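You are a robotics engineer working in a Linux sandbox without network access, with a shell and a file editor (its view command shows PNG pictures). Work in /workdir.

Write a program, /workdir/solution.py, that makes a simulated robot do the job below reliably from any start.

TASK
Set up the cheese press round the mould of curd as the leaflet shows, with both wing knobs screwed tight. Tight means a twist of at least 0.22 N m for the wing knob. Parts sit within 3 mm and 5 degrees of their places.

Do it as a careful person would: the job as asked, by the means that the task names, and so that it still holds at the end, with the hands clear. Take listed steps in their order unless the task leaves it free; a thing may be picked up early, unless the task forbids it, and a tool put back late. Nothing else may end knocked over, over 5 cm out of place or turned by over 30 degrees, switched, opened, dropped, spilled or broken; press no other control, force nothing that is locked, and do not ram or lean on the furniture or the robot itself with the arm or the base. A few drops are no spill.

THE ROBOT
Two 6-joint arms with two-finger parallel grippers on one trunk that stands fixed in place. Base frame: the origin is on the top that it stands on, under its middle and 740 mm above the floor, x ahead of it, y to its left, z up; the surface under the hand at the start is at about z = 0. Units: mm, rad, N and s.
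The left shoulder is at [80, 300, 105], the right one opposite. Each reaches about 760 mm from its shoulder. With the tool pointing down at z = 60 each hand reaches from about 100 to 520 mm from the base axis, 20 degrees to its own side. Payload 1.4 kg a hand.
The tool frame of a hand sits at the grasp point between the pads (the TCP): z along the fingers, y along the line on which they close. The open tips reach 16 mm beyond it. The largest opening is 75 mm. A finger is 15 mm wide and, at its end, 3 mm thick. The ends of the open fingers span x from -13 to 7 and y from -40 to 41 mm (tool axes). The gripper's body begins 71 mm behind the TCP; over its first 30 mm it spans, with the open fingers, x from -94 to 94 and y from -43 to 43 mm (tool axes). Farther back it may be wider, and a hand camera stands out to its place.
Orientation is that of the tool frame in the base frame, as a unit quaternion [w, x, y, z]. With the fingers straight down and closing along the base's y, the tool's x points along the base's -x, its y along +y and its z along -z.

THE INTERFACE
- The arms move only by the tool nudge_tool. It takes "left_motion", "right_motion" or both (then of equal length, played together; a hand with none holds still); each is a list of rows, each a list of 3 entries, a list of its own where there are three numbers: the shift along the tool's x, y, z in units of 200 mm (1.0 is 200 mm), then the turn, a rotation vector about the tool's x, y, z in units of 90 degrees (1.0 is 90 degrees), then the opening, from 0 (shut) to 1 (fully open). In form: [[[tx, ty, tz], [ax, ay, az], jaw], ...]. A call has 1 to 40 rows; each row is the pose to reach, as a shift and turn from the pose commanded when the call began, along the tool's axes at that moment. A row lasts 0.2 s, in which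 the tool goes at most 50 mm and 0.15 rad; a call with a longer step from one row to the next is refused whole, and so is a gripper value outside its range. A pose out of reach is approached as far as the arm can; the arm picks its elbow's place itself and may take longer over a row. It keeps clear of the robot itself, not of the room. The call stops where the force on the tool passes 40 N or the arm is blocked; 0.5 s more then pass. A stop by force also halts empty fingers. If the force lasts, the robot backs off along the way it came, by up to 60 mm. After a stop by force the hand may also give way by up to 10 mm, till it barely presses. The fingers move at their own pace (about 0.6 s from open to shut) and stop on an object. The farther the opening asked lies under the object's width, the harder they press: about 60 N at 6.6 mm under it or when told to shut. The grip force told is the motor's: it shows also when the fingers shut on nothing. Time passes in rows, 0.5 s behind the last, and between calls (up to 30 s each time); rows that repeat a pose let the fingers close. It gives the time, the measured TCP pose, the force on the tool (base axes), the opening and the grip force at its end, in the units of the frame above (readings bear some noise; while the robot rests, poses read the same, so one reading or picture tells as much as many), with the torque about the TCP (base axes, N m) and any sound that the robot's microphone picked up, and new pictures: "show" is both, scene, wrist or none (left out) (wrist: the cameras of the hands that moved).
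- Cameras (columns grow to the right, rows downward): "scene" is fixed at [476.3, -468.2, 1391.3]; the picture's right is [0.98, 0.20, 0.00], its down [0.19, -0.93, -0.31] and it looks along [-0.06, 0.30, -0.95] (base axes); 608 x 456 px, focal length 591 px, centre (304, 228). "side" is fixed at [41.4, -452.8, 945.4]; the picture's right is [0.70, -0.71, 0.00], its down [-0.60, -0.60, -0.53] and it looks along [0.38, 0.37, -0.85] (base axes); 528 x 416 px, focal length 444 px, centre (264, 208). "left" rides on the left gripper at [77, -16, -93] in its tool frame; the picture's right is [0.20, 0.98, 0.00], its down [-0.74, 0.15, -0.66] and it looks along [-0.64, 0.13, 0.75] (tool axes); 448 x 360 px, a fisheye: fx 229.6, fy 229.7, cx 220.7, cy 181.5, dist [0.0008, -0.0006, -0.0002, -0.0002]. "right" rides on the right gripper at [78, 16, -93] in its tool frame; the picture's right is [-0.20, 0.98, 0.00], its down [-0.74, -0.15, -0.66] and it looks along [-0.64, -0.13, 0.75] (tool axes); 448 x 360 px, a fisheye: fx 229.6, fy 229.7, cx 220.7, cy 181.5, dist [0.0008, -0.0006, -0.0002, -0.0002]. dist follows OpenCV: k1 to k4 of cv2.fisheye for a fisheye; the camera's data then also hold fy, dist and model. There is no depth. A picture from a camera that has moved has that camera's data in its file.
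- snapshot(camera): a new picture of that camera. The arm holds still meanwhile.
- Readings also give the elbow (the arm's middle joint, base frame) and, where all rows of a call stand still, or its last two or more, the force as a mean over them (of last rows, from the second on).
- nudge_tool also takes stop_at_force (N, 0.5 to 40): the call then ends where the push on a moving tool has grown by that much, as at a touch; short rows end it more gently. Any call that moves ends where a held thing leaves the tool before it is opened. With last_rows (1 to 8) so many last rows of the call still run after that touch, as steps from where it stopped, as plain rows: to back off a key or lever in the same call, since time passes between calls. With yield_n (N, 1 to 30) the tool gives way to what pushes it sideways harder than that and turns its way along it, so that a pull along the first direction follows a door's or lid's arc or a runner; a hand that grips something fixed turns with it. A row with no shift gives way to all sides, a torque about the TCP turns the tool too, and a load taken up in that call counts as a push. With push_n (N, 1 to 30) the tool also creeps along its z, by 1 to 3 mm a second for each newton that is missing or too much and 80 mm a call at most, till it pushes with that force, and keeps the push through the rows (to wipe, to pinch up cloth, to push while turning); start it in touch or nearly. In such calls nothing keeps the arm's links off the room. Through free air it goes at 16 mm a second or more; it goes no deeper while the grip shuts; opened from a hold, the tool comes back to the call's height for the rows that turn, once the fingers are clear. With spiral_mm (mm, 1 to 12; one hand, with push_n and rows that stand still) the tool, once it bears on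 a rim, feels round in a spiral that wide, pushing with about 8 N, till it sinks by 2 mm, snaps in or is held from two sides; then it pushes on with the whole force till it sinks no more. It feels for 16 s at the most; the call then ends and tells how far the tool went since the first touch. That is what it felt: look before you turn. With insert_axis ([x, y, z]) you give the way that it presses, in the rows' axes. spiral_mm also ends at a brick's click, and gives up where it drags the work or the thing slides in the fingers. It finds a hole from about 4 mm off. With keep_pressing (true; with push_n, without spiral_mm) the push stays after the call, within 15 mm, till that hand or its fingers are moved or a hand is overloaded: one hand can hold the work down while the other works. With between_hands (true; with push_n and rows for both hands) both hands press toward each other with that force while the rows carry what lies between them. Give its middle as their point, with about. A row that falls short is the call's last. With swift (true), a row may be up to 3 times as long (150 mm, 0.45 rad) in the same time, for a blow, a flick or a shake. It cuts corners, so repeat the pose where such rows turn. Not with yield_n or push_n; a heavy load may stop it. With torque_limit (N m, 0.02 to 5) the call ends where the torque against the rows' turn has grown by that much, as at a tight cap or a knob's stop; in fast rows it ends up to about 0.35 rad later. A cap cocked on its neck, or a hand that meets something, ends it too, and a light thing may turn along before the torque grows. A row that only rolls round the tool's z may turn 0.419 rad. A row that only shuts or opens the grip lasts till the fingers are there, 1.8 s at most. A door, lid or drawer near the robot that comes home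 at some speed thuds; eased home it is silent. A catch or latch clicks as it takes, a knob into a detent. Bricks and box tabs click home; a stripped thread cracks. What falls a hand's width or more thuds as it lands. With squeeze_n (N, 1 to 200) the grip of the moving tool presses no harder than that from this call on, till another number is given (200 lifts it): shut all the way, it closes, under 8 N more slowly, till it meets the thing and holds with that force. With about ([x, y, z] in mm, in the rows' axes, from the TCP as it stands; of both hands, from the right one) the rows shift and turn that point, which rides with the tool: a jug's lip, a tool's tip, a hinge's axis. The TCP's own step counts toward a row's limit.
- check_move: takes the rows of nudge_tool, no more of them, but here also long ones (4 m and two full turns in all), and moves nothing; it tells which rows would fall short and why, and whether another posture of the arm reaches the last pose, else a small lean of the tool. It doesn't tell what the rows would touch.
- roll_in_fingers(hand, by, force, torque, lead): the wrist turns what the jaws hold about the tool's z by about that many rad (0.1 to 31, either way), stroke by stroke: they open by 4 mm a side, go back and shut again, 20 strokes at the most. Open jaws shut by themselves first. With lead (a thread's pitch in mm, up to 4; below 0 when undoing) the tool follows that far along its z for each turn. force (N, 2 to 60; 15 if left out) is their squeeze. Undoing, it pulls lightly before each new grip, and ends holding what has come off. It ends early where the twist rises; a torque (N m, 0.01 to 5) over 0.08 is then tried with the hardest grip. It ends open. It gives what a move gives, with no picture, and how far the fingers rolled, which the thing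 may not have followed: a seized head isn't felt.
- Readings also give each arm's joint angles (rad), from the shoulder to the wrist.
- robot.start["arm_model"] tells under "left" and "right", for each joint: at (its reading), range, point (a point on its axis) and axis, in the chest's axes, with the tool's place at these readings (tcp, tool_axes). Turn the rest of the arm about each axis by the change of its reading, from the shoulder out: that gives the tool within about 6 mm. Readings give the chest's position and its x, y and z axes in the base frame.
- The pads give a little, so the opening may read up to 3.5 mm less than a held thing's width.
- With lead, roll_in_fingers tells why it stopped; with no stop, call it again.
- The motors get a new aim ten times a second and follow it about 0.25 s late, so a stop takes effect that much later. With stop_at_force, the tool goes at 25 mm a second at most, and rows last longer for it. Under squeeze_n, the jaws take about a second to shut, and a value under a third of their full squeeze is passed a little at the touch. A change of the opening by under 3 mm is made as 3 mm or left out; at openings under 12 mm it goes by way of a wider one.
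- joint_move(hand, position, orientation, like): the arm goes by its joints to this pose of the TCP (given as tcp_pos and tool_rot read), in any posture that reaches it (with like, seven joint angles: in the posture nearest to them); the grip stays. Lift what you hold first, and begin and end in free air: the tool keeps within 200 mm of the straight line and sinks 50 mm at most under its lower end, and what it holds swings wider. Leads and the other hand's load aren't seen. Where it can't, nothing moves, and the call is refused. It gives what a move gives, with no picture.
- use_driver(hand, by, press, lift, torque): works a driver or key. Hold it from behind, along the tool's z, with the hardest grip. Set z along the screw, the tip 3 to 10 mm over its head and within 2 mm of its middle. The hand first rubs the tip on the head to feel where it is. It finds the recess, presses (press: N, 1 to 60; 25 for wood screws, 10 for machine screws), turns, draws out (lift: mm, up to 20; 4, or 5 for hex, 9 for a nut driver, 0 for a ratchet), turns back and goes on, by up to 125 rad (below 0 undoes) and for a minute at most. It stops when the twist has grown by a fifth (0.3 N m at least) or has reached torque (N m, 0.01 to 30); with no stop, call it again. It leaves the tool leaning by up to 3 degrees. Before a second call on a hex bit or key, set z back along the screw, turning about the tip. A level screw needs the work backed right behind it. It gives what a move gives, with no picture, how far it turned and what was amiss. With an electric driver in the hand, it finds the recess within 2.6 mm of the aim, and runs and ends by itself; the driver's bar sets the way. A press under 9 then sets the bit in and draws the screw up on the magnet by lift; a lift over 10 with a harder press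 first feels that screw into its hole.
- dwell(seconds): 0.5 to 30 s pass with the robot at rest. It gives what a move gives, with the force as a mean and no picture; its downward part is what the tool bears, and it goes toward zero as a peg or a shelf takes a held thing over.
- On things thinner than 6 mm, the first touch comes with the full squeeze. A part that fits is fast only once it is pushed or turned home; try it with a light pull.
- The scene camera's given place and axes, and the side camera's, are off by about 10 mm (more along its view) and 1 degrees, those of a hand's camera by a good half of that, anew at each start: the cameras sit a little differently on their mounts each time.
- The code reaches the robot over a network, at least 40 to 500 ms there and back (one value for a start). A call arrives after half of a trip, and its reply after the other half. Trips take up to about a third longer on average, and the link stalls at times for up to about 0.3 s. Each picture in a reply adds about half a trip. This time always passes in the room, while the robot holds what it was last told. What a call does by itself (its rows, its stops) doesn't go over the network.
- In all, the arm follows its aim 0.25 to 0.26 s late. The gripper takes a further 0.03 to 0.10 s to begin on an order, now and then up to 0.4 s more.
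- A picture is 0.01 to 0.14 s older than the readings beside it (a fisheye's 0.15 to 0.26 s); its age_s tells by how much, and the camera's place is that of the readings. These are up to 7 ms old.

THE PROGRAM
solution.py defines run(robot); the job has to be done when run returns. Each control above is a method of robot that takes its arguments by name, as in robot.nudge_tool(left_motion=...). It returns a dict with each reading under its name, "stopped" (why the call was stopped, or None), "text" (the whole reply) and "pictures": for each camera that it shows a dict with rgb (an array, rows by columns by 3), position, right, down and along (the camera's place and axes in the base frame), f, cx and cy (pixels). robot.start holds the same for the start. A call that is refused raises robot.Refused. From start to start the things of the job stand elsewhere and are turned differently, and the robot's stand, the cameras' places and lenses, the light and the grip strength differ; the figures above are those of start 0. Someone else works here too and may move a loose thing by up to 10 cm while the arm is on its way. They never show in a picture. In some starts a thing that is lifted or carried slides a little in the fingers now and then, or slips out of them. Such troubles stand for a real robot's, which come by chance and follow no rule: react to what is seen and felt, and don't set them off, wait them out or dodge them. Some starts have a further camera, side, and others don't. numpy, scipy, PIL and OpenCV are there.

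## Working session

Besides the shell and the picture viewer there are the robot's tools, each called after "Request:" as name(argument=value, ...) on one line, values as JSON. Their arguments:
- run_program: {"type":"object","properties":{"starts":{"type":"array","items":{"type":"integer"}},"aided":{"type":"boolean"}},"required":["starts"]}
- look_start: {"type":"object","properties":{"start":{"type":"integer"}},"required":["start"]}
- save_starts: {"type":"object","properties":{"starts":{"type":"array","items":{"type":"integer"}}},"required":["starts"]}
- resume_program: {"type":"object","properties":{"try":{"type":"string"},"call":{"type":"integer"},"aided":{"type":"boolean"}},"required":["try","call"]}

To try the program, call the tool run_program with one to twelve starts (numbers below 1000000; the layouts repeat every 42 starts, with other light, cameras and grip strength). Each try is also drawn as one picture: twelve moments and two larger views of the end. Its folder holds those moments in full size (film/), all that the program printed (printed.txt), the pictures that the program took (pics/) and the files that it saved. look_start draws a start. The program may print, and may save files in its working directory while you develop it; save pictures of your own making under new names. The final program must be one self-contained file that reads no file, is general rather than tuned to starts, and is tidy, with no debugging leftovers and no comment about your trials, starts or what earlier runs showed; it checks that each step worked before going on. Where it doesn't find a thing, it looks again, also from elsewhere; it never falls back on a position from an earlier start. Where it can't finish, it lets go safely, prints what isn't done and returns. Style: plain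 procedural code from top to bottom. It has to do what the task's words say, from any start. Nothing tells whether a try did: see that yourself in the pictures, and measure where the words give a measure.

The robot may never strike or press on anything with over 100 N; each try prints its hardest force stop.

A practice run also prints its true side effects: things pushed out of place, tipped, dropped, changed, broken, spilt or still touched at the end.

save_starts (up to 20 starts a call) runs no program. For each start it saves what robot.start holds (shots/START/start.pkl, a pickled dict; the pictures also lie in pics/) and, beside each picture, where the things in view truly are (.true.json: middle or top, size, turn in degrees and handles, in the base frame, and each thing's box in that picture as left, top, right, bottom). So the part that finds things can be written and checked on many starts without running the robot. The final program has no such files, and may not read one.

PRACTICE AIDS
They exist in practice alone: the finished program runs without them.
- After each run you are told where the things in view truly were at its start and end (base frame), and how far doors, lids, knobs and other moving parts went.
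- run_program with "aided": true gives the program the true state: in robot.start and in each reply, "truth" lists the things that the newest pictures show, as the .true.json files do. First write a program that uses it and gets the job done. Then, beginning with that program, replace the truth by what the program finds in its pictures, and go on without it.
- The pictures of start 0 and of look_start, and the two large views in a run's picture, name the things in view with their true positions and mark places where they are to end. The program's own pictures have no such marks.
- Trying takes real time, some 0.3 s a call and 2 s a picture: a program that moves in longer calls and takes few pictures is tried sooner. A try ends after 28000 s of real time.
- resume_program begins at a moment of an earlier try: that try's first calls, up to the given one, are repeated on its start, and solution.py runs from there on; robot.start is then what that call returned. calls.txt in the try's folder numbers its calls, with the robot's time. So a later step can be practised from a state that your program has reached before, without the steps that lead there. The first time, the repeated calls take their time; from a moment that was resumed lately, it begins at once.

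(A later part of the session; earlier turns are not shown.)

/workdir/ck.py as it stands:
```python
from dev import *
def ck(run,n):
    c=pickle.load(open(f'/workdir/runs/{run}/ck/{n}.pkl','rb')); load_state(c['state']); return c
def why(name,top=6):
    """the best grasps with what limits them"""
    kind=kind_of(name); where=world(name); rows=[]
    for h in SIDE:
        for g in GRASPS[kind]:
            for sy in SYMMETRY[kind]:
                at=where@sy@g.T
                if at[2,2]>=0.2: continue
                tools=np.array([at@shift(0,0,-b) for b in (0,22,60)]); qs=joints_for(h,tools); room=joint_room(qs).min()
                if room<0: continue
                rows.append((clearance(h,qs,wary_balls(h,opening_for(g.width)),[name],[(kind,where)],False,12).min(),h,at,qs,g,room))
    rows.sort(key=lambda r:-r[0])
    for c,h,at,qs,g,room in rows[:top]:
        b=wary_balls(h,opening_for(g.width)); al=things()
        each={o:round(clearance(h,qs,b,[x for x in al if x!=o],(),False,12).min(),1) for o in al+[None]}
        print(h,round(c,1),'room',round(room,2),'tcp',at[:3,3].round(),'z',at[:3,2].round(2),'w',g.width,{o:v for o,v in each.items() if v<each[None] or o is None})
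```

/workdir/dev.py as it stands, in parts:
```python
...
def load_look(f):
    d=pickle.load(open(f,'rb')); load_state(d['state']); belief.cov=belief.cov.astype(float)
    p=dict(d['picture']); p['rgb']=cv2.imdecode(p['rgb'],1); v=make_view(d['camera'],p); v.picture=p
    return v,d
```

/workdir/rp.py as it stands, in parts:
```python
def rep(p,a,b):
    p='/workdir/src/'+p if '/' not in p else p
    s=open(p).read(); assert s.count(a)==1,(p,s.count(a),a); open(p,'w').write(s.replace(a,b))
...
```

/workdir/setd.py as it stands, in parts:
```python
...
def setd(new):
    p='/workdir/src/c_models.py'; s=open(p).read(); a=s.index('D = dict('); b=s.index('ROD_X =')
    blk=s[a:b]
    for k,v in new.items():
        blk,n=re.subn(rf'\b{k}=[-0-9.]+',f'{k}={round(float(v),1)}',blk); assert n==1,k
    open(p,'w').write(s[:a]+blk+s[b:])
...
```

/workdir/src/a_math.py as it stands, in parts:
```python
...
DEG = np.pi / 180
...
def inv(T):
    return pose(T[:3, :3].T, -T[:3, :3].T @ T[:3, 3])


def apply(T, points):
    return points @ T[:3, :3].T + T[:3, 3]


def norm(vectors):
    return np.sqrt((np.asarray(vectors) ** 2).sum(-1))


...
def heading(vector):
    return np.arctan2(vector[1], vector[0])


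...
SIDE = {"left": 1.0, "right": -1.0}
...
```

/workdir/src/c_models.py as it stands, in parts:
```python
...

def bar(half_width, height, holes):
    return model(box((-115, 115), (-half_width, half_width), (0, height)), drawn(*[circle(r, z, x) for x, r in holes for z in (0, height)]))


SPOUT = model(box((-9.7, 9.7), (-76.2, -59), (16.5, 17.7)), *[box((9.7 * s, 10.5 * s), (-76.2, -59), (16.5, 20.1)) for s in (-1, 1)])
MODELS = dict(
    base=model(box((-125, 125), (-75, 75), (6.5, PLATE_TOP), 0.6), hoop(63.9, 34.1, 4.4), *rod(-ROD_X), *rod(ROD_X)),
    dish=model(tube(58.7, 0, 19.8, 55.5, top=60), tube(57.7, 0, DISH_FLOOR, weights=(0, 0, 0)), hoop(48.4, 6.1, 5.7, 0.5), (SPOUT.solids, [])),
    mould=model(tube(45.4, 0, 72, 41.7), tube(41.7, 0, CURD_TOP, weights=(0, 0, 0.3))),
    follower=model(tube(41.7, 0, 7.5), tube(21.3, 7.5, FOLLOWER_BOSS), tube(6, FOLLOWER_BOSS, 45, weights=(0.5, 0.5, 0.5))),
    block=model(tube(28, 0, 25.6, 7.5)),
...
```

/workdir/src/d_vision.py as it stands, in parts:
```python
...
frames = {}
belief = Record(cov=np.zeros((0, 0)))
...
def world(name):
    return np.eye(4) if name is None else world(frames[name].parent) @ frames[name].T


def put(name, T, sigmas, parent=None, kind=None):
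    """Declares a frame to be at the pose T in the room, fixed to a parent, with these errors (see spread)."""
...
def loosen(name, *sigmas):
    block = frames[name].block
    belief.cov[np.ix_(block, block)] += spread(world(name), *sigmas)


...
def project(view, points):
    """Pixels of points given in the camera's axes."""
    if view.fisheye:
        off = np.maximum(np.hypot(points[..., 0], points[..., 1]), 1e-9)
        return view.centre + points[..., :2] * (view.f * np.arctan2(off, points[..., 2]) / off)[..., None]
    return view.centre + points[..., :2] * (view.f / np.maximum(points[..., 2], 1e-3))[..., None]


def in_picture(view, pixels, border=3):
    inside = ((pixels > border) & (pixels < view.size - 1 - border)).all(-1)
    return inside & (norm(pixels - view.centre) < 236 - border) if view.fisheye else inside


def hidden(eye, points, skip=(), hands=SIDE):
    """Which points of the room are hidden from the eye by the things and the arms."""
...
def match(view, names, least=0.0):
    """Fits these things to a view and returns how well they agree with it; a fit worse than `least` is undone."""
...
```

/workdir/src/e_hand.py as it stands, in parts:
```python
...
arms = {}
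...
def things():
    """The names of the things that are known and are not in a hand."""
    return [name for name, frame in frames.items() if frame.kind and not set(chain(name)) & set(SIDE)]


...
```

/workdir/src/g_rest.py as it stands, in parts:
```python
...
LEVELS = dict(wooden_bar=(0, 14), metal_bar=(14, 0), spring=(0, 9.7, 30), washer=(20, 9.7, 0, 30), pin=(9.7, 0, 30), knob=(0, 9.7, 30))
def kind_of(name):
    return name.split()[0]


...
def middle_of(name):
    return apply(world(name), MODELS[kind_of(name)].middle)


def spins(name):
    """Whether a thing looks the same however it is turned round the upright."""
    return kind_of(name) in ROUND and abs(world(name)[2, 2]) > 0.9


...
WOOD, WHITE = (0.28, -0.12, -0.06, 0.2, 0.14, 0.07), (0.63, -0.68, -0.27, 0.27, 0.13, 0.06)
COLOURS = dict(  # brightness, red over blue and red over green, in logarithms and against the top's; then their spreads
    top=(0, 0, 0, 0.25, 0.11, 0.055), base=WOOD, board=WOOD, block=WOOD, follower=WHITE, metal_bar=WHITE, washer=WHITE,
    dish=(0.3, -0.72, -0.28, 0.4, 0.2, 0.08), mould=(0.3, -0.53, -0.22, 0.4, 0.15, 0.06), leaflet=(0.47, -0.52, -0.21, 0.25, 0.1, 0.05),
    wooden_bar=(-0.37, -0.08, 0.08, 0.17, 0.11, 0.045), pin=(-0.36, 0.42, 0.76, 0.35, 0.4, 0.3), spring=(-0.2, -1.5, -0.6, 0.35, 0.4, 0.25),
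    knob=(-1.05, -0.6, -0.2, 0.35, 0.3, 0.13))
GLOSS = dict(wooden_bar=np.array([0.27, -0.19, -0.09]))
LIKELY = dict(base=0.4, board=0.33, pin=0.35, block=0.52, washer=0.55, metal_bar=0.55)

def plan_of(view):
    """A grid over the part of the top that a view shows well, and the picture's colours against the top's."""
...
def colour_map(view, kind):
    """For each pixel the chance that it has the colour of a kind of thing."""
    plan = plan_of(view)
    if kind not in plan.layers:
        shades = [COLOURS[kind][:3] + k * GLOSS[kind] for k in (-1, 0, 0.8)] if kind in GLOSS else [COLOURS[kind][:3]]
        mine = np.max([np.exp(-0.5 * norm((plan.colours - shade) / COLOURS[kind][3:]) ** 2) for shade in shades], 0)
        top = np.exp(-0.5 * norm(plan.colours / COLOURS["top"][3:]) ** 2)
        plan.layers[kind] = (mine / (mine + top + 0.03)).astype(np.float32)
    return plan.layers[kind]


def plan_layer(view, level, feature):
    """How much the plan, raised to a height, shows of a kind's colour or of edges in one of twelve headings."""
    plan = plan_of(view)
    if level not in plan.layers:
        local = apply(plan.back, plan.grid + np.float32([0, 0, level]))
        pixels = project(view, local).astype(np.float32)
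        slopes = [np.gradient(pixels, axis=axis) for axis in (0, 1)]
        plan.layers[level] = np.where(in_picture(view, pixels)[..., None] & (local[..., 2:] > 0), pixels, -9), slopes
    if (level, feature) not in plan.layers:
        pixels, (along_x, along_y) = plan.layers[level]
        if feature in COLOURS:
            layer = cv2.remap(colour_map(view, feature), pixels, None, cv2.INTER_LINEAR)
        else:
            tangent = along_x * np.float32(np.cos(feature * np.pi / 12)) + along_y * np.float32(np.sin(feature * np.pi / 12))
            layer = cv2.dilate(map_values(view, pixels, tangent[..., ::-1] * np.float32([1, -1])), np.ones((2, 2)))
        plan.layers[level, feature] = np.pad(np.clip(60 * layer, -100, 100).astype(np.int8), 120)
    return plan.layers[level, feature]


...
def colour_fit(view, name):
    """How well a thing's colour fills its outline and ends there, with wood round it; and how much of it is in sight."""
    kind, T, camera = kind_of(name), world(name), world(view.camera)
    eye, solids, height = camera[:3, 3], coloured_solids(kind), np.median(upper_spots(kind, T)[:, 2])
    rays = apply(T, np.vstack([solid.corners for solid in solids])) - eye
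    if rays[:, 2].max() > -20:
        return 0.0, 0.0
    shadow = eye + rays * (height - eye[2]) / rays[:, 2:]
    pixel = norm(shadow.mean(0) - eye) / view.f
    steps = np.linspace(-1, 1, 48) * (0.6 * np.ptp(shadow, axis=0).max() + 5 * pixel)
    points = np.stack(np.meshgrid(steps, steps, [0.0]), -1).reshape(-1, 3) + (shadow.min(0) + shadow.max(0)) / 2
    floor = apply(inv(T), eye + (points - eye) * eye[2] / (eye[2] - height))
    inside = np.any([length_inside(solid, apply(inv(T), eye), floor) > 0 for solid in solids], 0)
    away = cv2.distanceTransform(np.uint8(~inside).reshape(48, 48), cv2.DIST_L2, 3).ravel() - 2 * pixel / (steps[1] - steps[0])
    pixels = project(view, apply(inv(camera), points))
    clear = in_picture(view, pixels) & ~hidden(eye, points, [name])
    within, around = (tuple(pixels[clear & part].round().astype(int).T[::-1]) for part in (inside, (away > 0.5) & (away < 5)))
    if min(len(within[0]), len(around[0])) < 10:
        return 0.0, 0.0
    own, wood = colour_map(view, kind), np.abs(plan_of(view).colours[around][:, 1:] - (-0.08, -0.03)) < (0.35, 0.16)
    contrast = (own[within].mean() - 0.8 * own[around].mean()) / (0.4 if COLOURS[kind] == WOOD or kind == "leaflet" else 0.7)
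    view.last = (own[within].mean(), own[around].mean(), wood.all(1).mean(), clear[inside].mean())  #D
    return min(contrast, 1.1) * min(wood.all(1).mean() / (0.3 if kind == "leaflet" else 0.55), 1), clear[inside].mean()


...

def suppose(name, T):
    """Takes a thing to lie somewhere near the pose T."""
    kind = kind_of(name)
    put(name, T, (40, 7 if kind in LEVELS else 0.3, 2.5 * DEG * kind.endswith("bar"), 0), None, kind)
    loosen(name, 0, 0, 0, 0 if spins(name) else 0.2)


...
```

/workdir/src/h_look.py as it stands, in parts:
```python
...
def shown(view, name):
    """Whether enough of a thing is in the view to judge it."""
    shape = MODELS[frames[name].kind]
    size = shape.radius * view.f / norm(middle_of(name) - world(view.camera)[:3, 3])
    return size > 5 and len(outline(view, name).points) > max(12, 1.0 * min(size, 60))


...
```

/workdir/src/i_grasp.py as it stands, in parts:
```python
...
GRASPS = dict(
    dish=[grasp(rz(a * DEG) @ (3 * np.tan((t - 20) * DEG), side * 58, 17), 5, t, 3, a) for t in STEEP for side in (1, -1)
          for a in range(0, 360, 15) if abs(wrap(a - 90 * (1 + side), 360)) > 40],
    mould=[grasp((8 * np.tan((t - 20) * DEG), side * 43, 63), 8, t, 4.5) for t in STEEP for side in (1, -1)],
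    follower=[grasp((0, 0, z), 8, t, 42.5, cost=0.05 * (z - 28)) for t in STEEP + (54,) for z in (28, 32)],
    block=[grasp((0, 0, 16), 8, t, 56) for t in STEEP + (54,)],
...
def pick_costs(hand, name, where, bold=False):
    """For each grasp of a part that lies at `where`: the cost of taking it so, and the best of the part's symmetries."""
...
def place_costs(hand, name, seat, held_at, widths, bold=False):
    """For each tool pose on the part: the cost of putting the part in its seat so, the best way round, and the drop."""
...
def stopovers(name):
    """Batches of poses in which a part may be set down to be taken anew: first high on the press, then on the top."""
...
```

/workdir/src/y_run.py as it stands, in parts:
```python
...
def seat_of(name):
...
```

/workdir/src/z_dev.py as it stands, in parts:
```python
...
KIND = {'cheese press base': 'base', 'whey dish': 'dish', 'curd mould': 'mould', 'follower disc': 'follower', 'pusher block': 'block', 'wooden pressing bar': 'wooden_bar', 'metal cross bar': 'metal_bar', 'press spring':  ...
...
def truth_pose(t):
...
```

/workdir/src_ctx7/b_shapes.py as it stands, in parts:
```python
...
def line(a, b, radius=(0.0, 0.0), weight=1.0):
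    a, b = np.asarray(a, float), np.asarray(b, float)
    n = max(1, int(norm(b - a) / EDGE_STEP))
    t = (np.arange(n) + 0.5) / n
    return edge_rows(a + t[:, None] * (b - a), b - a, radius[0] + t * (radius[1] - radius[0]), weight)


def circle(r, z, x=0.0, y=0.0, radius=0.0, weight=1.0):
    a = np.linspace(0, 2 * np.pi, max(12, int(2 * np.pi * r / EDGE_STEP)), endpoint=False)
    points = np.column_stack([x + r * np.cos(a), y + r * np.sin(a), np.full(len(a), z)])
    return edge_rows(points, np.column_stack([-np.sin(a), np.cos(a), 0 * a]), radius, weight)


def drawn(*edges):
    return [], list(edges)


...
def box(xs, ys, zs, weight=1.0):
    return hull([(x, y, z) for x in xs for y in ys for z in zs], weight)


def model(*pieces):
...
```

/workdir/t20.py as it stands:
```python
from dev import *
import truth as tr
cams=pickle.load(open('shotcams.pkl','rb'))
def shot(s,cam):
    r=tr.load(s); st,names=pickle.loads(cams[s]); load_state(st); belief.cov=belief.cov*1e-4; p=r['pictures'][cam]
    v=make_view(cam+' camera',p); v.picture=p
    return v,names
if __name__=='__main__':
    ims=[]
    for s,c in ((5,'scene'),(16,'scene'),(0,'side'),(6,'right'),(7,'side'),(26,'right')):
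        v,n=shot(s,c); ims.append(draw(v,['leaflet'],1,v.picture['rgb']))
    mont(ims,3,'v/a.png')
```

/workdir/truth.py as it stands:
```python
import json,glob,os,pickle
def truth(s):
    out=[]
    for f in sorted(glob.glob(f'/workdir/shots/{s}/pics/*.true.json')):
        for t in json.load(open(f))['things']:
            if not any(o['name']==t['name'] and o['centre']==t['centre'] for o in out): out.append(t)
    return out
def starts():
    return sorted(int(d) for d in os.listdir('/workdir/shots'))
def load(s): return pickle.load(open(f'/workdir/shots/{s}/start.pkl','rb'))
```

```bash
cd /workdir && cat t38.py; sed -n 1,3p t24.py; grep -n "def shot" -A14 t2[0-3].py | head -30
```

```text
from t20 import *
kind=sys.argv[1]; R=[]; C=[]
for s in tr.starts():
    t=[t for t in tr.truth(s) if KIND[t['name']]==kind]
    if not t: continue
    for cam in ('scene','side'):
        v,n=shot(s,cam); put(kind,truth_pose(t[0]),(0,0,0,0),None,kind)
        c,vis=colour_fit(v,kind)
        if vis<0.7: continue
        r=try_pose(v,kind,truth_pose(t[0])); a=agreement(outline(v,kind)); c,vis=colour_fit(v,kind)
        sp=upper_spots(kind,world(kind)); sp=sp[~hidden(world(v.camera)[:3,3],sp,[kind])]; px=project(v,apply(inv(world(v.camera)),sp)).round().astype(int); px=px[in_picture(v,px)]
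        col=np.median(plan_of(v).colours[px[:,1],px[:,0]],0); C.append((t[0]['tilt']>15,cam=='side',*col))
        R.append((r,a,c))
        if r<0.5: print(s,cam,t[0]['tilt'],np.array([r,a,c]),np.array(v.last),col)
C=np.array(C); print(np.percentile(R,[10,50],axis=0))
for l in (0,1):
  for sd in (0,1):
    x=C[(C[:,0]==l)&(C[:,1]==sd)][:,2:]
    if len(x): print('lean',l,'side',sd,len(x),x.mean(0),x.std(0))
from t20 import *
NAMES=['base','leaflet','board','rest','dish','mould','follower','block','wooden_bar','metal_bar','spring 1','spring 2','washer 1','washer 2','knob 1','knob 2','pin']
CAM=[None]
t20.py:4:def shot(s,cam):
t20.py-5-    r=tr.load(s); st,names=pickle.loads(cams[s]); load_state(st); belief.cov=belief.cov*1e-4; p=r['pictures'][cam]
t20.py-6-    v=make_view(cam+' camera',p); v.picture=p
t20.py-7-    return v,names
t20.py-8-if __name__=='__main__':
t20.py-9-    ims=[]
t20.py-10-    for s,c in ((5,'scene'),(16,'scene'),(0,'side'),(6,'right'),(7,'side'),(26,'right')):
t20.py-11-        v,n=shot(s,c); ims.append(draw(v,['leaflet'],1,v.picture['rgb']))
t20.py-12-    mont(ims,3,'v/a.png')
```

```bash
cd /workdir && cat > t46.py <<'E'
from t20 import *
from t45 import bar_views
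kind='wooden_bar'
def pixels(v):
    T=world(kind); cam=world(v.camera); eye=cam[:3,3]; m=MODELS[kind]
    pts=[]
    for z in (0,18.2): pts+=[(x,y,z) for x in np.arange(-111,112,2.) for y in np.arange(-13,13.1,2)]
    for y in (-16,16): pts+=[(x,y,z) for x in np.arange(-111,112,2.) for z in np.arange(3,16,2)]
    P=apply(T,np.array(pts)); P=P[~hidden(eye,P)]; px=project(v,apply(inv(cam),P)); px=np.unique(px[in_picture(v,px)].round().astype(int),axis=0)
    G=apply(T,np.array([(x,y,9) for x in np.arange(-170,171,3.) for y in np.arange(-70,71,3.)])); G[:,2]=0.7
    keep=~hidden(eye,G)
    for d in np.array([[5,0,0],[-5,0,0],[0,5,0],[0,-5,0]]): keep&=~hidden(eye,G+d)
    qx=project(v,apply(inv(cam),G[keep])); qx=np.unique(qx[in_picture(v,qx)].round().astype(int),axis=0)
    C=plan_of(v).colours; return C[px[:,1],px[:,0]],C[qx[:,1],qx[:,0]]
out=[]
for s in tr.starts():
    t=[t for t in tr.truth(s) if KIND[t['name']]==kind]
    if not t: continue
    for cam in ('scene','side'):
        if cam not in tr.load(s)['pictures']: continue
        v,n=shot(s,cam); cov=belief.cov; suppose(kind,truth_pose(t[0])); belief.cov*=0.01
        if not shown(v,kind) or match(v,[kind])<0.55: continue
        a,b=pixels(v)
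        if len(a)>150: out.append((s,cam,t[0]['tilt'],a,b))
for run in sorted(os.listdir('runs')):
    if int(run[:3])<25: continue
    k=0
    for f in sorted(glob.glob(f'runs/{run}/dbg/*_[lr]*.pkl')):
        try: v,d=load_look(f)
        except Exception: break
        if any(a.held==kind for a in arms.values()) or (kind in things() and world(kind)[2,3]>60): break
        if d['found'].get(kind,0)>0.62 and k<5 and norm(middle_of(kind)-world(v.camera)[:3,3])<380:
            a,b=pixels(v)
            if len(a)>150 and len(b)>100: out.append((int(run.split('start')[1]),'hand',0,a,b)); k+=1
pickle.dump(out,open('barcol.pkl','wb')); print(len(out),sum(o[1]=='hand' for o in out))
E
OMP_NUM_THREADS=1 timeout 570 python3 t46.py && cat > t47.py <<'E'
import pickle,numpy as np,cv2
out=pickle.load(open('barcol.pkl','rb')); ims=[]
for cams in (('scene','side'),('hand',)):
  row=[]
  for i,j,r in ((0,2,((-2.2,0.8),(-0.5,0.6))),(0,1,((-2.2,0.8),(-1.1,0.6))),(1,2,((-1.1,0.6),(-0.5,0.6)))):
    H=[sum(np.histogram2d(o[k][:,j],o[k][:,i],(110,130),r[::-1])[0]/len(o[k]) for o in out if o[1] in cams and len(o[k])) for k in (3,4)]
    f=lambda h:np.clip((h/h.sum()*250)**0.45,0,1)*255
    im=np.dstack([0*H[0],f(H[1]),f(H[0])]).astype(np.uint8)[::-1]; im=cv2.resize(im,None,fx=4,fy=4,interpolation=0)
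    for x in np.arange(-2,1,.5): cv2.line(im,(int((x-r[0][0])/np.ptp(r[0])*520),0),(int((x-r[0][0])/np.ptp(r[0])*520),440),(200 if x==0 else 90,0,0))
    for y in np.arange(-1,1,.25): cv2.line(im,(0,440-int((y-r[1][0])/np.ptp(r[1])*440)),(520,440-int((y-r[1][0])/np.ptp(r[1])*440)),(255 if y==0 else 90,0,0))
    row.append(im)
  ims.append(np.hstack(row))
cv2.imwrite('v/a.png',np.vstack(ims))
E
python3 t47.py
```

```text
138 52
```

View /workdir/v/a.png

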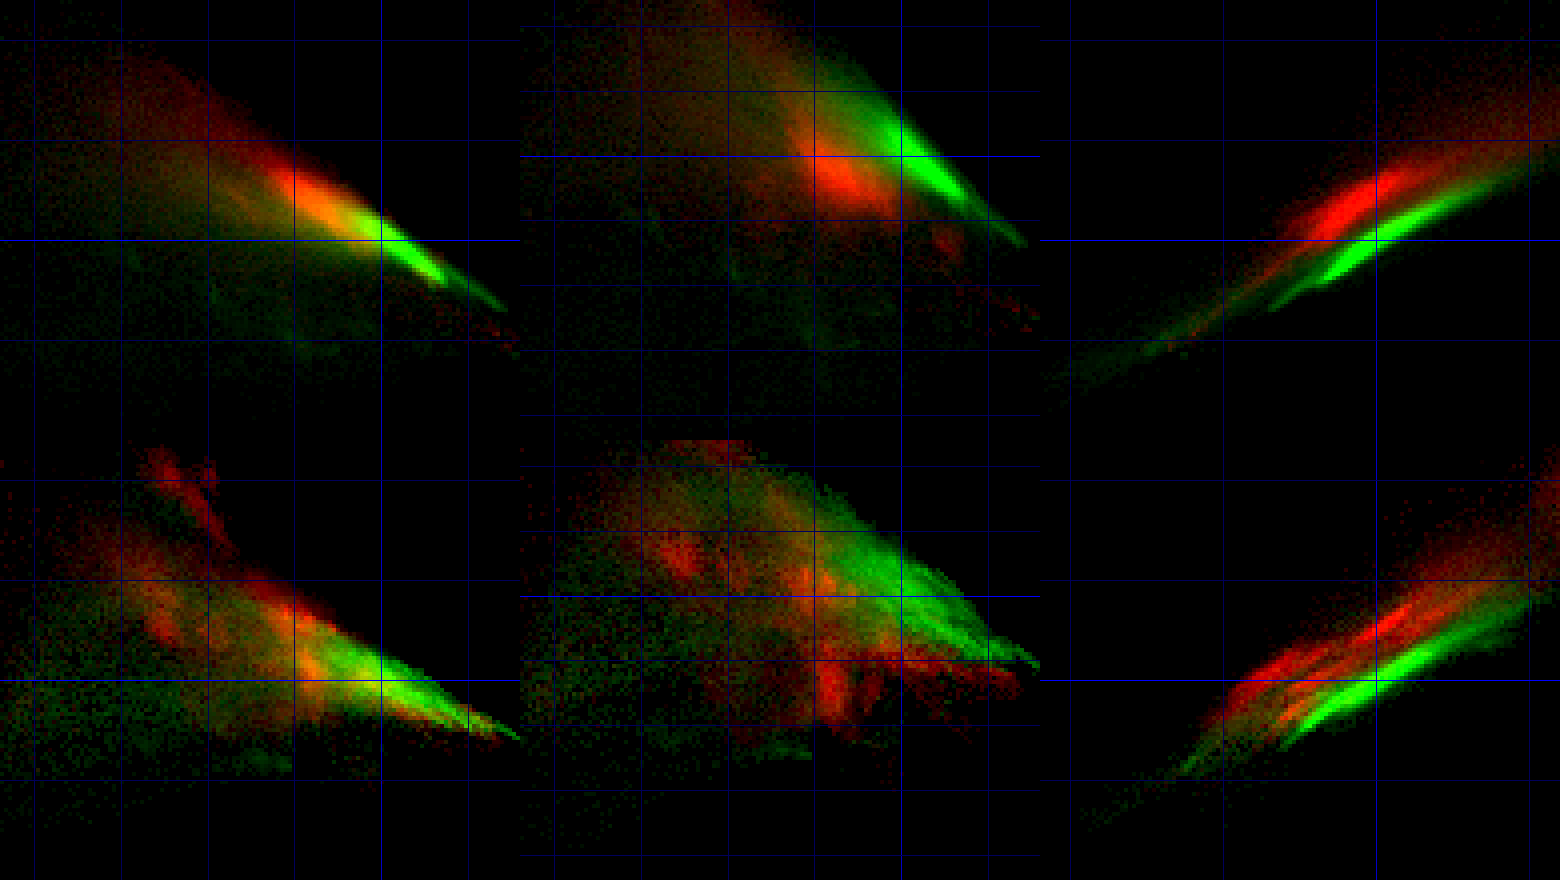

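```bash
cd /workdir && cat > t47.py <<'E'
import pickle,numpy as np
from scipy.optimize import minimize
np.set_printoptions(precision=3,suppress=True)
out=pickle.load(open('barcol.pkl','rb')); R=np.random.default_rng(0)
A=np.vstack([o[3][R.integers(len(o[3]),size=200)] for o in out if len(o[4])]); B=np.vstack([o[4][R.integers(len(o[4]),size=200)] for o in out if len(o[4])])
def P(w,X):
    return 1/(1+np.exp(-(X[:,2]-w[0]*X[:,1]-w[1]*X[:,0]-w[2])/w[3]))/(1+np.exp(-(X[:,1]-w[4])/0.05))
r=minimize(lambda w:((1-P(w,A))**2).mean()+2*(P(w,B)**2).mean(),[.42,0,.07,.015,-.6],method='Nelder-Mead',options=dict(maxiter=3000)); print(r.x,P(r.x,A).mean(),P(r.x,B).mean())
w=r.x
def G(X):
    mine=np.max([np.exp(-.5*(((X-np.array((-0.37,-0.08,0.08))-k*np.array([0.27,-0.19,-0.09]))/(0.17,0.11,0.045))**2).sum(1)) for k in(-1,0,.8)],0); top=np.exp(-.5*((X/(0.25,0.11,0.055))**2).sum(1)); return mine/(mine+top+.03)
for f in (G,lambda X:P(w,X)):
  for cams in (('scene',),('side',),('hand',)):
    c=np.array([f(o[3]).mean()-0.8*f(o[4]).mean() for o in out if o[1] in cams and len(o[4])]); print(cams,np.percentile(c,[0,10,50]))
E
python3 t47.py
```

```text
[ 0.374 -0.029  0.032  0.007 -0.666] 0.9348191967783099 0.04183728330330514
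('scene',) [0.13  0.488 0.662]
('side',) [0.406 0.448 0.626]
('hand',) [0.063 0.122 0.403]
('scene',) [0.791 0.91  0.955]
('side',) [0.79  0.867 0.922]
('hand',) [0.472 0.607 0.91 ]
```

```bash
cd /workdir && cat > t41.py <<'E'
from ck import *
ck('044_start16',390); name='metal_bar'; seat=seat_of(name); G=GRASPS[name]
widths,tools=np.array([g.width for g in G]),np.array([g.T for g in G])
print({k:world(k)[:3,3].round() for k in things()}); print({h:(arms[h].errors[:6]/DEG,arms[h].errors[6:9]) for h in SIDE})
for h in SIDE:
  for bold in (False,True):
    c=place_costs(h,name,seat,tools,widths,bold)[0]; p=pick_costs(h,name,world(name),bold)[0]
    print(h,bold,'seat',np.isfinite(c).sum(),c.min(),'pick',np.isfinite(p).sum(),p.min(),'both',(c+p).min())
    for k in np.argsort(c)[:4]: print('    ',c[k].round(1),G[k].T[:3,3].round(),G[k].T[:3,2].round(2),G[k].width)
E
OMP_NUM_THREADS=1 python3 t41.py
```

```text
{'base': array([517., 161.,  -2.]), 'leaflet': array([ 655., -173.,   -2.]), 'board': array([496., 442.,  -1.]), 'dish': array([519., 160.,  29.]), 'mould': array([518., 160.,  33.]), 'follower': array([519., 159.,  78.]), 'block': array([520., 159., 114.]), 'wooden_bar': array([518., 161., 140.]), 'spring 1': array([602., 206., 159.]), 'spring 2': array([434., 118., 158.]), 'metal_bar': array([323., 191.,  12.]), 'washer 1': array([472., 471.,  21.]), 'washer 2': array([482., 520.,  21.]), 'knob 1': array([151., -33.,   9.]), 'knob 2': array([ 485., -150.,    8.]), 'pin': array([510., 363.,   9.]), 'rest': array([288., 196.,   1.])}
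{'left': (array([ 0.47, -0.08, -0.35,  0.05,  1.48,  0.62]), array([ 8.31,  9.55, -3.07])), 'right': (array([-0.45,  0.4 ,  0.17, -0.62, -0.87, -6.25]), array([ 5.43, 11.95,  0.18]))}
left False seat 124 0.6993422062819012 pick 77 0.9793621630904085 both inf
     0.7 [-59.   0.   8.] [ 0.94  0.   -0.34] 29
     0.7 [-70.   0.   5.] [ 0.94  0.   -0.34] 29
     0.7 [-71.   0.   8.] [ 0.94  0.   -0.34] 29
     0.7 [-58.   0.   5.] [ 0.94  0.   -0.34] 29
left True seat 149 0.6993422062819012 pick 101 0.9793621630904085 both inf
     0.7 [-59.   0.   8.] [ 0.94  0.   -0.34] 29
     0.7 [-70.   0.   5.] [ 0.94  0.   -0.34] 29
     0.7 [-71.   0.   8.] [ 0.94  0.   -0.34] 29
     0.7 [-58.   0.   5.] [ 0.94  0.   -0.34] 29
right False seat 48 0.5286650099100614 pick 35 1.4164076272215145 both inf
     0.5 [-70.   0.   4.] [ 0.97  0.   -0.24] 29
     0.5 [-71.   0.   7.] [ 0.97  0.   -0.24] 29
     0.6 [-59.   0.   7.] [ 0.97  0.   -0.24] 29
     0.6 [-58.   0.   4.] [ 0.97  0.   -0.24] 29
right True seat 55 0.5286650099100614 pick 46 1.4164076272215145 both inf
     0.5 [-70.   0.   4.] [ 0.97  0.   -0.24] 29
     0.5 [-71.   0.   7.] [ 0.97  0.   -0.24] 29
     0.6 [-59.   0.   7.] [ 0.97  0.   -0.24] 29
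     0.6 [-58.   0.   4.] [ 0.97  0.   -0.24] 29
```

```bash
cd /workdir && cat > t41.py <<'E'
from ck import *
ck('044_start16',390); name='metal_bar'; seat=seat_of(name); G=GRASPS[name]
widths,tools=np.array([g.width for g in G]),np.array([g.T for g in G])
tilt=np.degrees(np.arctan2(tools[:,0,2],-tools[:,2,2])).round()
S={h:place_costs(h,name,seat,tools,widths)[0] for h in SIDE}; P={h:pick_costs(h,name,world(name))[0] for h in SIDE}
desc=lambda c:sorted(set((int(tilt[k]) if widths[k]>20 else 'F') for k in np.flatnonzero(np.isfinite(c))),key=str)
for h in SIDE: print(h,'seat',desc(S[h]),'pick',desc(P[h]))
for b in stopovers(name):
  for w in b[:6]:
    print(w[:3,3].round(),round(heading(w[:3,0])/DEG),[(h[0],desc(c),round((c+P[h]).min(),1),round((c+S[h]).min(),1)) for h in SIDE for c in [pick_costs(h,name,w)[0]]])
  if w[2,3]<20: break
E
OMP_NUM_THREADS=1 python3 t41.py
```

```text
left seat [46, 52, 58, 64, 70, 76, 'F'] pick [-15, -30, 0, 15, 28, 34, 40]
right seat [58, 64, 70, 76, 'F'] pick [28, 34, 40, 46]
[519. 161. 158.] 53 [('l', ['F'], np.float64(inf), np.float64(3.0)), ('r', ['F'], np.float64(inf), np.float64(3.1))]
[519. 161. 158.] 68 [('l', ['F'], np.float64(inf), np.float64(5.1)), ('r', [58, 70], np.float64(inf), np.float64(3.7))]
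[519. 161. 158.] 83 [('l', ['F'], np.float64(inf), np.float64(inf)), ('r', [64, 70, 76, 'F'], np.float64(inf), np.float64(1.4))]
[519. 161. 158.] 153 [('l', [28, 34, 40, 46, 52, 58, 64, 70, 76, 'F'], np.float64(inf), np.float64(1.3)), ('r', ['F'], np.float64(inf), np.float64(inf))]
[519. 161. 158.] 168 [('l', [28, 34, 40, 46, 52, 'F'], np.float64(inf), np.float64(3.5)), ('r', [], np.float64(inf), np.float64(inf))]
[519. 161. 158.] -177 [('l', [34, 40, 46, 'F'], np.float64(4.0), np.float64(inf)), ('r', [], np.float64(inf), np.float64(inf))]
[ 345. -375.    0.] 0 [('l', [], np.float64(inf), np.float64(inf)), ('r', [-15, 0], np.float64(inf), np.float64(inf))]
[ 345. -375.    0.] 45 [('l', [], np.float64(inf), np.float64(inf)), ('r', [-15, 0], np.float64(inf), np.float64(inf))]
[ 345. -375.    0.] 90 [('l', [], np.float64(inf), np.float64(inf)), ('r', [-15, 0], np.float64(inf), np.float64(inf))]
[ 345. -375.    0.] 135 [('l', [], np.float64(inf), np.float64(inf)), ('r', [-15, 0], np.float64(inf), np.float64(inf))]
[ 345. -375.    0.] 180 [('l', [], np.float64(inf), np.float64(inf)), ('r', [-15, 0], np.float64(inf), np.float64(inf))]
[ 345. -375.    0.] -135 [('l', [], np.float64(inf), np.float64(inf)), ('r', [-15, 0], np.float64(inf), np.float64(inf))]
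```

```bash
cd /workdir && cp -r src src_ctx8 && cat rp.py && python3 - <<'E'
from rp import rep
rep('c_models.py','''def bar(half_width, height, holes):
    return model(box((-115, 115), (-half_width, half_width), (0, height)), drawn(*[circle(r, z, x) for x, r in holes for z in (0, height)]))
''','''def bar(half_width, height, holes):
    """A bar, whose ends and holes count for more than its long edges."""
    shape = model(box((-115, 115), (-half_width, half_width), (0, height)), drawn(*[circle(r, z, x) for x, r in holes for z in (0, height)]))
    shape.edges[:, 7] = np.where(np.abs(shape.edges[:, 3]) > 0.9999, 0.6, 1.8)
    return shape
''')
rep('g_rest.py','''    wooden_bar=(-0.37, -0.08, 0.08, 0.17, 0.11, 0.045), pin=(-0.36, 0.42, 0.76, 0.35, 0.4, 0.3), spring=(-0.2, -1.5, -0.6, 0.35, 0.4, 0.25),
    knob=(-1.05, -0.6, -0.2, 0.35, 0.3, 0.13))
GLOSS = dict(wooden_bar=np.array([0.27, -0.19, -0.09]))
''','''    pin=(-0.36, 0.42, 0.76, 0.35, 0.4, 0.3), spring=(-0.2, -1.5, -0.6, 0.35, 0.4, 0.25), knob=(-1.05, -0.6, -0.2, 0.35, 0.3, 0.13))
''')
rep('g_rest.py','''    """For each pixel the chance that it has the colour of a kind of thing."""
    plan = plan_of(view)
    if kind not in plan.layers:
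        shades = [COLOURS[kind][:3] + k * GLOSS[kind] for k in (-1, 0, 0.8)] if kind in GLOSS else [COLOURS[kind][:3]]
        mine = np.max([np.exp(-0.5 * norm((plan.colours - shade) / COLOURS[kind][3:]) ** 2) for shade in shades], 0)
        top = np.exp(-0.5 * norm(plan.colours / COLOURS["top"][3:]) ** 2)
        plan.layers[kind] = (mine / (mine + top + 0.03)).astype(np.float32)
    return plan.layers[kind]
''','''    """For each pixel the chance that it has the colour of a kind of thing. The wooden bar is told by its redder hue."""
    plan = plan_of(view)
    if kind not in plan.layers:
        if kind == "wooden_bar":
            chance = expit((plan.colours @ (0.029, -0.374, 1) - 0.035) / 0.008) * expit((plan.colours[..., 1] + 0.65) / 0.05)
        else:
            mine, top = (np.exp(-0.5 * norm((plan.colours - COLOURS[k][:3]) / COLOURS[k][3:]) ** 2) for k in (kind, "top"))
            chance = mine / (mine + top + 0.03)
        plan.layers[kind] = chance.astype(np.float32)
    return plan.layers[kind]
''')
rep('g_rest.py','if feature in COLOURS:','if feature in MODELS:')
rep('g_rest.py','''(0.4 if COLOURS[kind] == WOOD or kind == "leaflet" else 0.7)''','''dict(base=0.4, board=0.4, block=0.4, leaflet=0.4, wooden_bar=0.85).get(kind, 0.7)''')
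rep('g_rest.py','''def suppose(name, T):
    """Takes a thing to lie somewhere near the pose T."""
    kind = kind_of(name)
    put(name, T, (40, 7 if kind in LEVELS else 0.3, 2.5 * DEG * kind.endswith("bar"), 0), None, kind)
    loosen(name, 0, 0, 0, 0 if spins(name) else 0.2)
''','''def may_lean(name):
    """Allows for a bar lying aslant, and for a knob on its side having rolled on to a wing tip."""
    turns_of, on_edge = frames[name].block[3:], abs(world(name)[2, 1]) > 0.2
    if name.endswith("bar"):
        belief.cov[turns_of, turns_of] += np.radians([2.0 * on_edge, 1.5, 0]) ** 2
    elif kind_of(name) == "knob":
        belief.cov[turns_of, turns_of] += np.radians([0, 0, 7.0 * on_edge]) ** 2


def suppose(name, T):
    """Takes a thing to lie somewhere near the pose T."""
    put(name, T, (40, 5 if kind_of(name) in LEVELS else 0.3, 0, 0), None, kind_of(name))
    loosen(name, 0, 0, 0, 0 if spins(name) else 0.2)
    if name.endswith("bar"):
        may_lean(name)
''')
E
head -22 src/a_math.py
```

```text
def rep(p,a,b):
    p='/workdir/src/'+p if '/' not in p else p
    s=open(p).read(); assert s.count(a)==1,(p,s.count(a),a); open(p,'w').write(s.replace(a,b))
def cut(p,a,b,new):
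    p='/workdir/src/'+p if '/' not in p else p
    s=open(p).read(); i=s.index(a); j=s.index(b,i) if b else len(s); open(p,'w').write(s[:i]+new+s[j:])
"""Sets up the cheese press: dish, mould, follower, block, wooden bar, springs, metal bar, washers, knobs and pin.

Every part has a small solid model. One Kalman filter holds the poses of the parts, the cameras and both hands, and is
corrected by fitting the models' edges to the pictures. The same models serve to choose grasps and collision-free paths.
Lengths are in mm and angles in rad.
"""
import itertools
from types import SimpleNamespace as Record

import cv2
import numpy as np
from scipy.ndimage import maximum_filter1d, minimum_filter1d
from scipy.spatial import ConvexHull
from scipy.spatial.transform import Rotation

cv2.setNumThreads(1)
DEG = np.pi / 180
UP = np.array([0.0, 0.0, 1.0])


# ---------------------------------------------------------------- poses
```

```bash
cd /workdir && wc -l src/*.py && cat src/a_math.py
```

```text
   171 src/a_math.py
   100 src/b_shapes.py
    57 src/c_models.py
   311 src/d_vision.py
   195 src/e_hand.py
   229 src/f_motion.py
   248 src/g_rest.py
   324 src/h_look.py
   170 src/i_grasp.py
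   363 src/j_steps.py
   303 src/k_knobs.py
     4 src/x_dev.py
   144 src/y_run.py
   119 src/z_dev.py
  2738 total
"""Sets up the cheese press: dish, mould, follower, block, wooden bar, springs, metal bar, washers, knobs and pin.

Every part has a small solid model. One Kalman filter holds the poses of the parts, the cameras and both hands, and is
corrected by fitting the models' edges to the pictures. The same models serve to choose grasps and collision-free paths.
Lengths are in mm and angles in rad.
"""
import itertools
from types import SimpleNamespace as Record

import cv2
import numpy as np
from scipy.ndimage import maximum_filter1d, minimum_filter1d
from scipy.spatial import ConvexHull
from scipy.spatial.transform import Rotation

cv2.setNumThreads(1)
DEG = np.pi / 180
UP = np.array([0.0, 0.0, 1.0])


# ---------------------------------------------------------------- poses

def rot(vector):
    return cv2.Rodrigues(np.asarray(vector, float))[0]


def rotvec(R):
    return Rotation.from_matrix(R).as_rotvec()


def rx(angle):
    return rot([angle, 0, 0])


def ry(angle):
    return rot([0, angle, 0])


def rz(angle):
    return rot([0, 0, angle])


def pose(R=None, p=(0, 0, 0)):
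    T = np.eye(4)
    if R is not None:
        T[:3, :3] = R
    T[:3, 3] = p
    return T


def shift(x, y, z):
    return pose(p=(x, y, z))


def about(place, angle):
    """The motion that turns things round the upright through a place."""
    return shift(*place) @ pose(rz(angle)) @ shift(*-place)


def turns(count):
    """So many even turns round the z axis."""
    return np.array([pose(rz(2 * np.pi * k / count)) for k in range(count)])


def inv(T):
    return pose(T[:3, :3].T, -T[:3, :3].T @ T[:3, 3])


def apply(T, points):
    return points @ T[:3, :3].T + T[:3, 3]


def norm(vectors):
    return np.sqrt((np.asarray(vectors) ** 2).sum(-1))


def unit(vectors):
    vectors = np.asarray(vectors, float)
    return vectors / np.maximum(norm(vectors), 1e-9)[..., None]


def wrap(angle, period=2 * np.pi):
    return (angle + period / 2) % period - period / 2


def heading(vector):
    return np.arctan2(vector[1], vector[0])


def angle_between(a, b):
    return np.arccos(np.clip(unit(a) @ unit(b), -1, 1))


def turn_onto(a, b):
    """The smallest rotation that takes direction a to direction b."""
    return rot(unit(np.cross(a, b)) * angle_between(a, b))


def blend(A, B, t):
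    return pose(A[:3, :3] @ rot(t * rotvec(A[:3, :3].T @ B[:3, :3])), A[:3, 3] + t * (B[:3, 3] - A[:3, 3]))


# ---------------------------------------------------------------- arm kinematics

SIDE = {"left": 1.0, "right": -1.0}
OTHER = {"left": "right", "right": "left"}
JOINT_LOW = np.array([-2.583, -1.535, 0.035, -1.535, 0.035, -2.059])
JOINT_HIGH = np.array([3.019, 2.059, 3.054, 1.535, 3.106, 2.059])
UPPER_ARM, FOREARM, FOREARM_BEND, WRIST = 264.0, np.hypot(245.0, 60.0), np.arctan2(60.0, 245.0), 74.0
WRIST_TO_TCP = np.array([44.0, 0.0, 166.4])
DOWN = np.diag([-1.0, 1.0, -1.0])


def arm_foot(hand):
    return np.array([60.0, 300.0 * SIDE[hand], 0.0])


def arm_points(hand, q):
    """Shoulder, elbow, first and second wrist joint, and the tool pose, for joint angles of shape (..., 6)."""
    s, q = SIDE[hand], np.moveaxis(np.asarray(q, float), -1, 0)[..., None]
    out = np.cos(q[0]) * [1, 0, 0] - s * np.sin(q[0]) * [0, 1, 0]
    side = np.cross(UP, out)
    pitch, lean, roll = q[1] + q[2] + q[3], s * (q[4] - np.pi / 2), s * q[5]
    along = [out * np.sin(a) + UP * np.cos(a) for a in (q[1], q[1] + q[2] - FOREARM_BEND, pitch)]
    shoulder = arm_foot(hand) + 20 * out + 105 * UP
    elbow = shoulder + UPPER_ARM * along[0]
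    knuckle = elbow + FOREARM * along[1]
    wrist = knuckle + WRIST * along[2]
    z = along[2] * np.cos(lean) + side * np.sin(lean)
    x0 = np.cross(side, along[2])
    x = x0 * np.cos(roll) - np.cross(z, x0) * np.sin(roll)
    T = np.zeros(z.shape[:-1] + (4, 4))
    T[..., :3, :3] = np.stack([x, np.cross(z, x), z], -1)
    T[..., :3, 3], T[..., 3, 3] = wrist + T[..., :3, :3] @ WRIST_TO_TCP, 1
    return shoulder, elbow, knuckle, wrist, T


def fk(hand, q):
    return arm_points(hand, q)[-1]


def ik(hand, T):
    """Joint angles for tool poses of shape (..., 4, 4); NaN where the arm is too short."""
    s, R = SIDE[hand], T[..., :3, :3]
    w = T[..., :3, 3] - R @ WRIST_TO_TCP - arm_foot(hand) - 105 * UP
    yaw = np.arctan2(w[..., 1], w[..., 0])
    c, n = np.cos(yaw)[..., None], np.sin(yaw)[..., None]
    out, side, up = c * R[..., 0, :] + n * R[..., 1, :], c * R[..., 1, :] - n * R[..., 0, :], R[..., 2, :]
    lean = np.arcsin(np.clip(side[..., 2], -1, 1))
    pitch = np.pi - np.arctan2(out[..., 2], -up[..., 2])
    roll = np.arctan2(-side[..., 0], side[..., 1])
    r = np.hypot(w[..., 0], w[..., 1]) - 20 - WRIST * np.sin(pitch)
    z = w[..., 2] - WRIST * np.cos(pitch)
    with np.errstate(invalid="ignore"):
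        bend = np.arccos((r * r + z * z - UPPER_ARM ** 2 - FOREARM ** 2) / (2 * UPPER_ARM * FOREARM))
    q1 = np.arctan2(r, z) - np.arctan2(FOREARM * np.sin(bend), UPPER_ARM + FOREARM * np.cos(bend))
    q2 = bend + FOREARM_BEND
    return np.stack([-s * yaw, q1, q2, pitch - q1 - q2, np.pi / 2 + s * lean, s * roll], -1)


def joint_room(q):
    """How far the nearest joint is from its end; an elbow that is nearly straight or nearly shut counts as an end."""
    elbow = np.minimum(0.5 * (q[..., 2] - FOREARM_BEND - 0.45), 2.72 - q[..., 2])
    room = np.minimum(np.minimum(q - JOINT_LOW, JOINT_HIGH - q).min(-1), elbow)
    return np.nan_to_num(room, nan=-1.0)


def arm_jacobian(hand, q):
    """Shift and turn of the tool, in its own axes, for each joint."""
    steps = inv(fk(hand, q)) @ fk(hand, q + 1e-4 * np.eye(6))
    return np.vstack([steps[:, :3, 3].T, steps[:, 2, 1], steps[:, 0, 2], steps[:, 1, 0]]) / 1e-4
```

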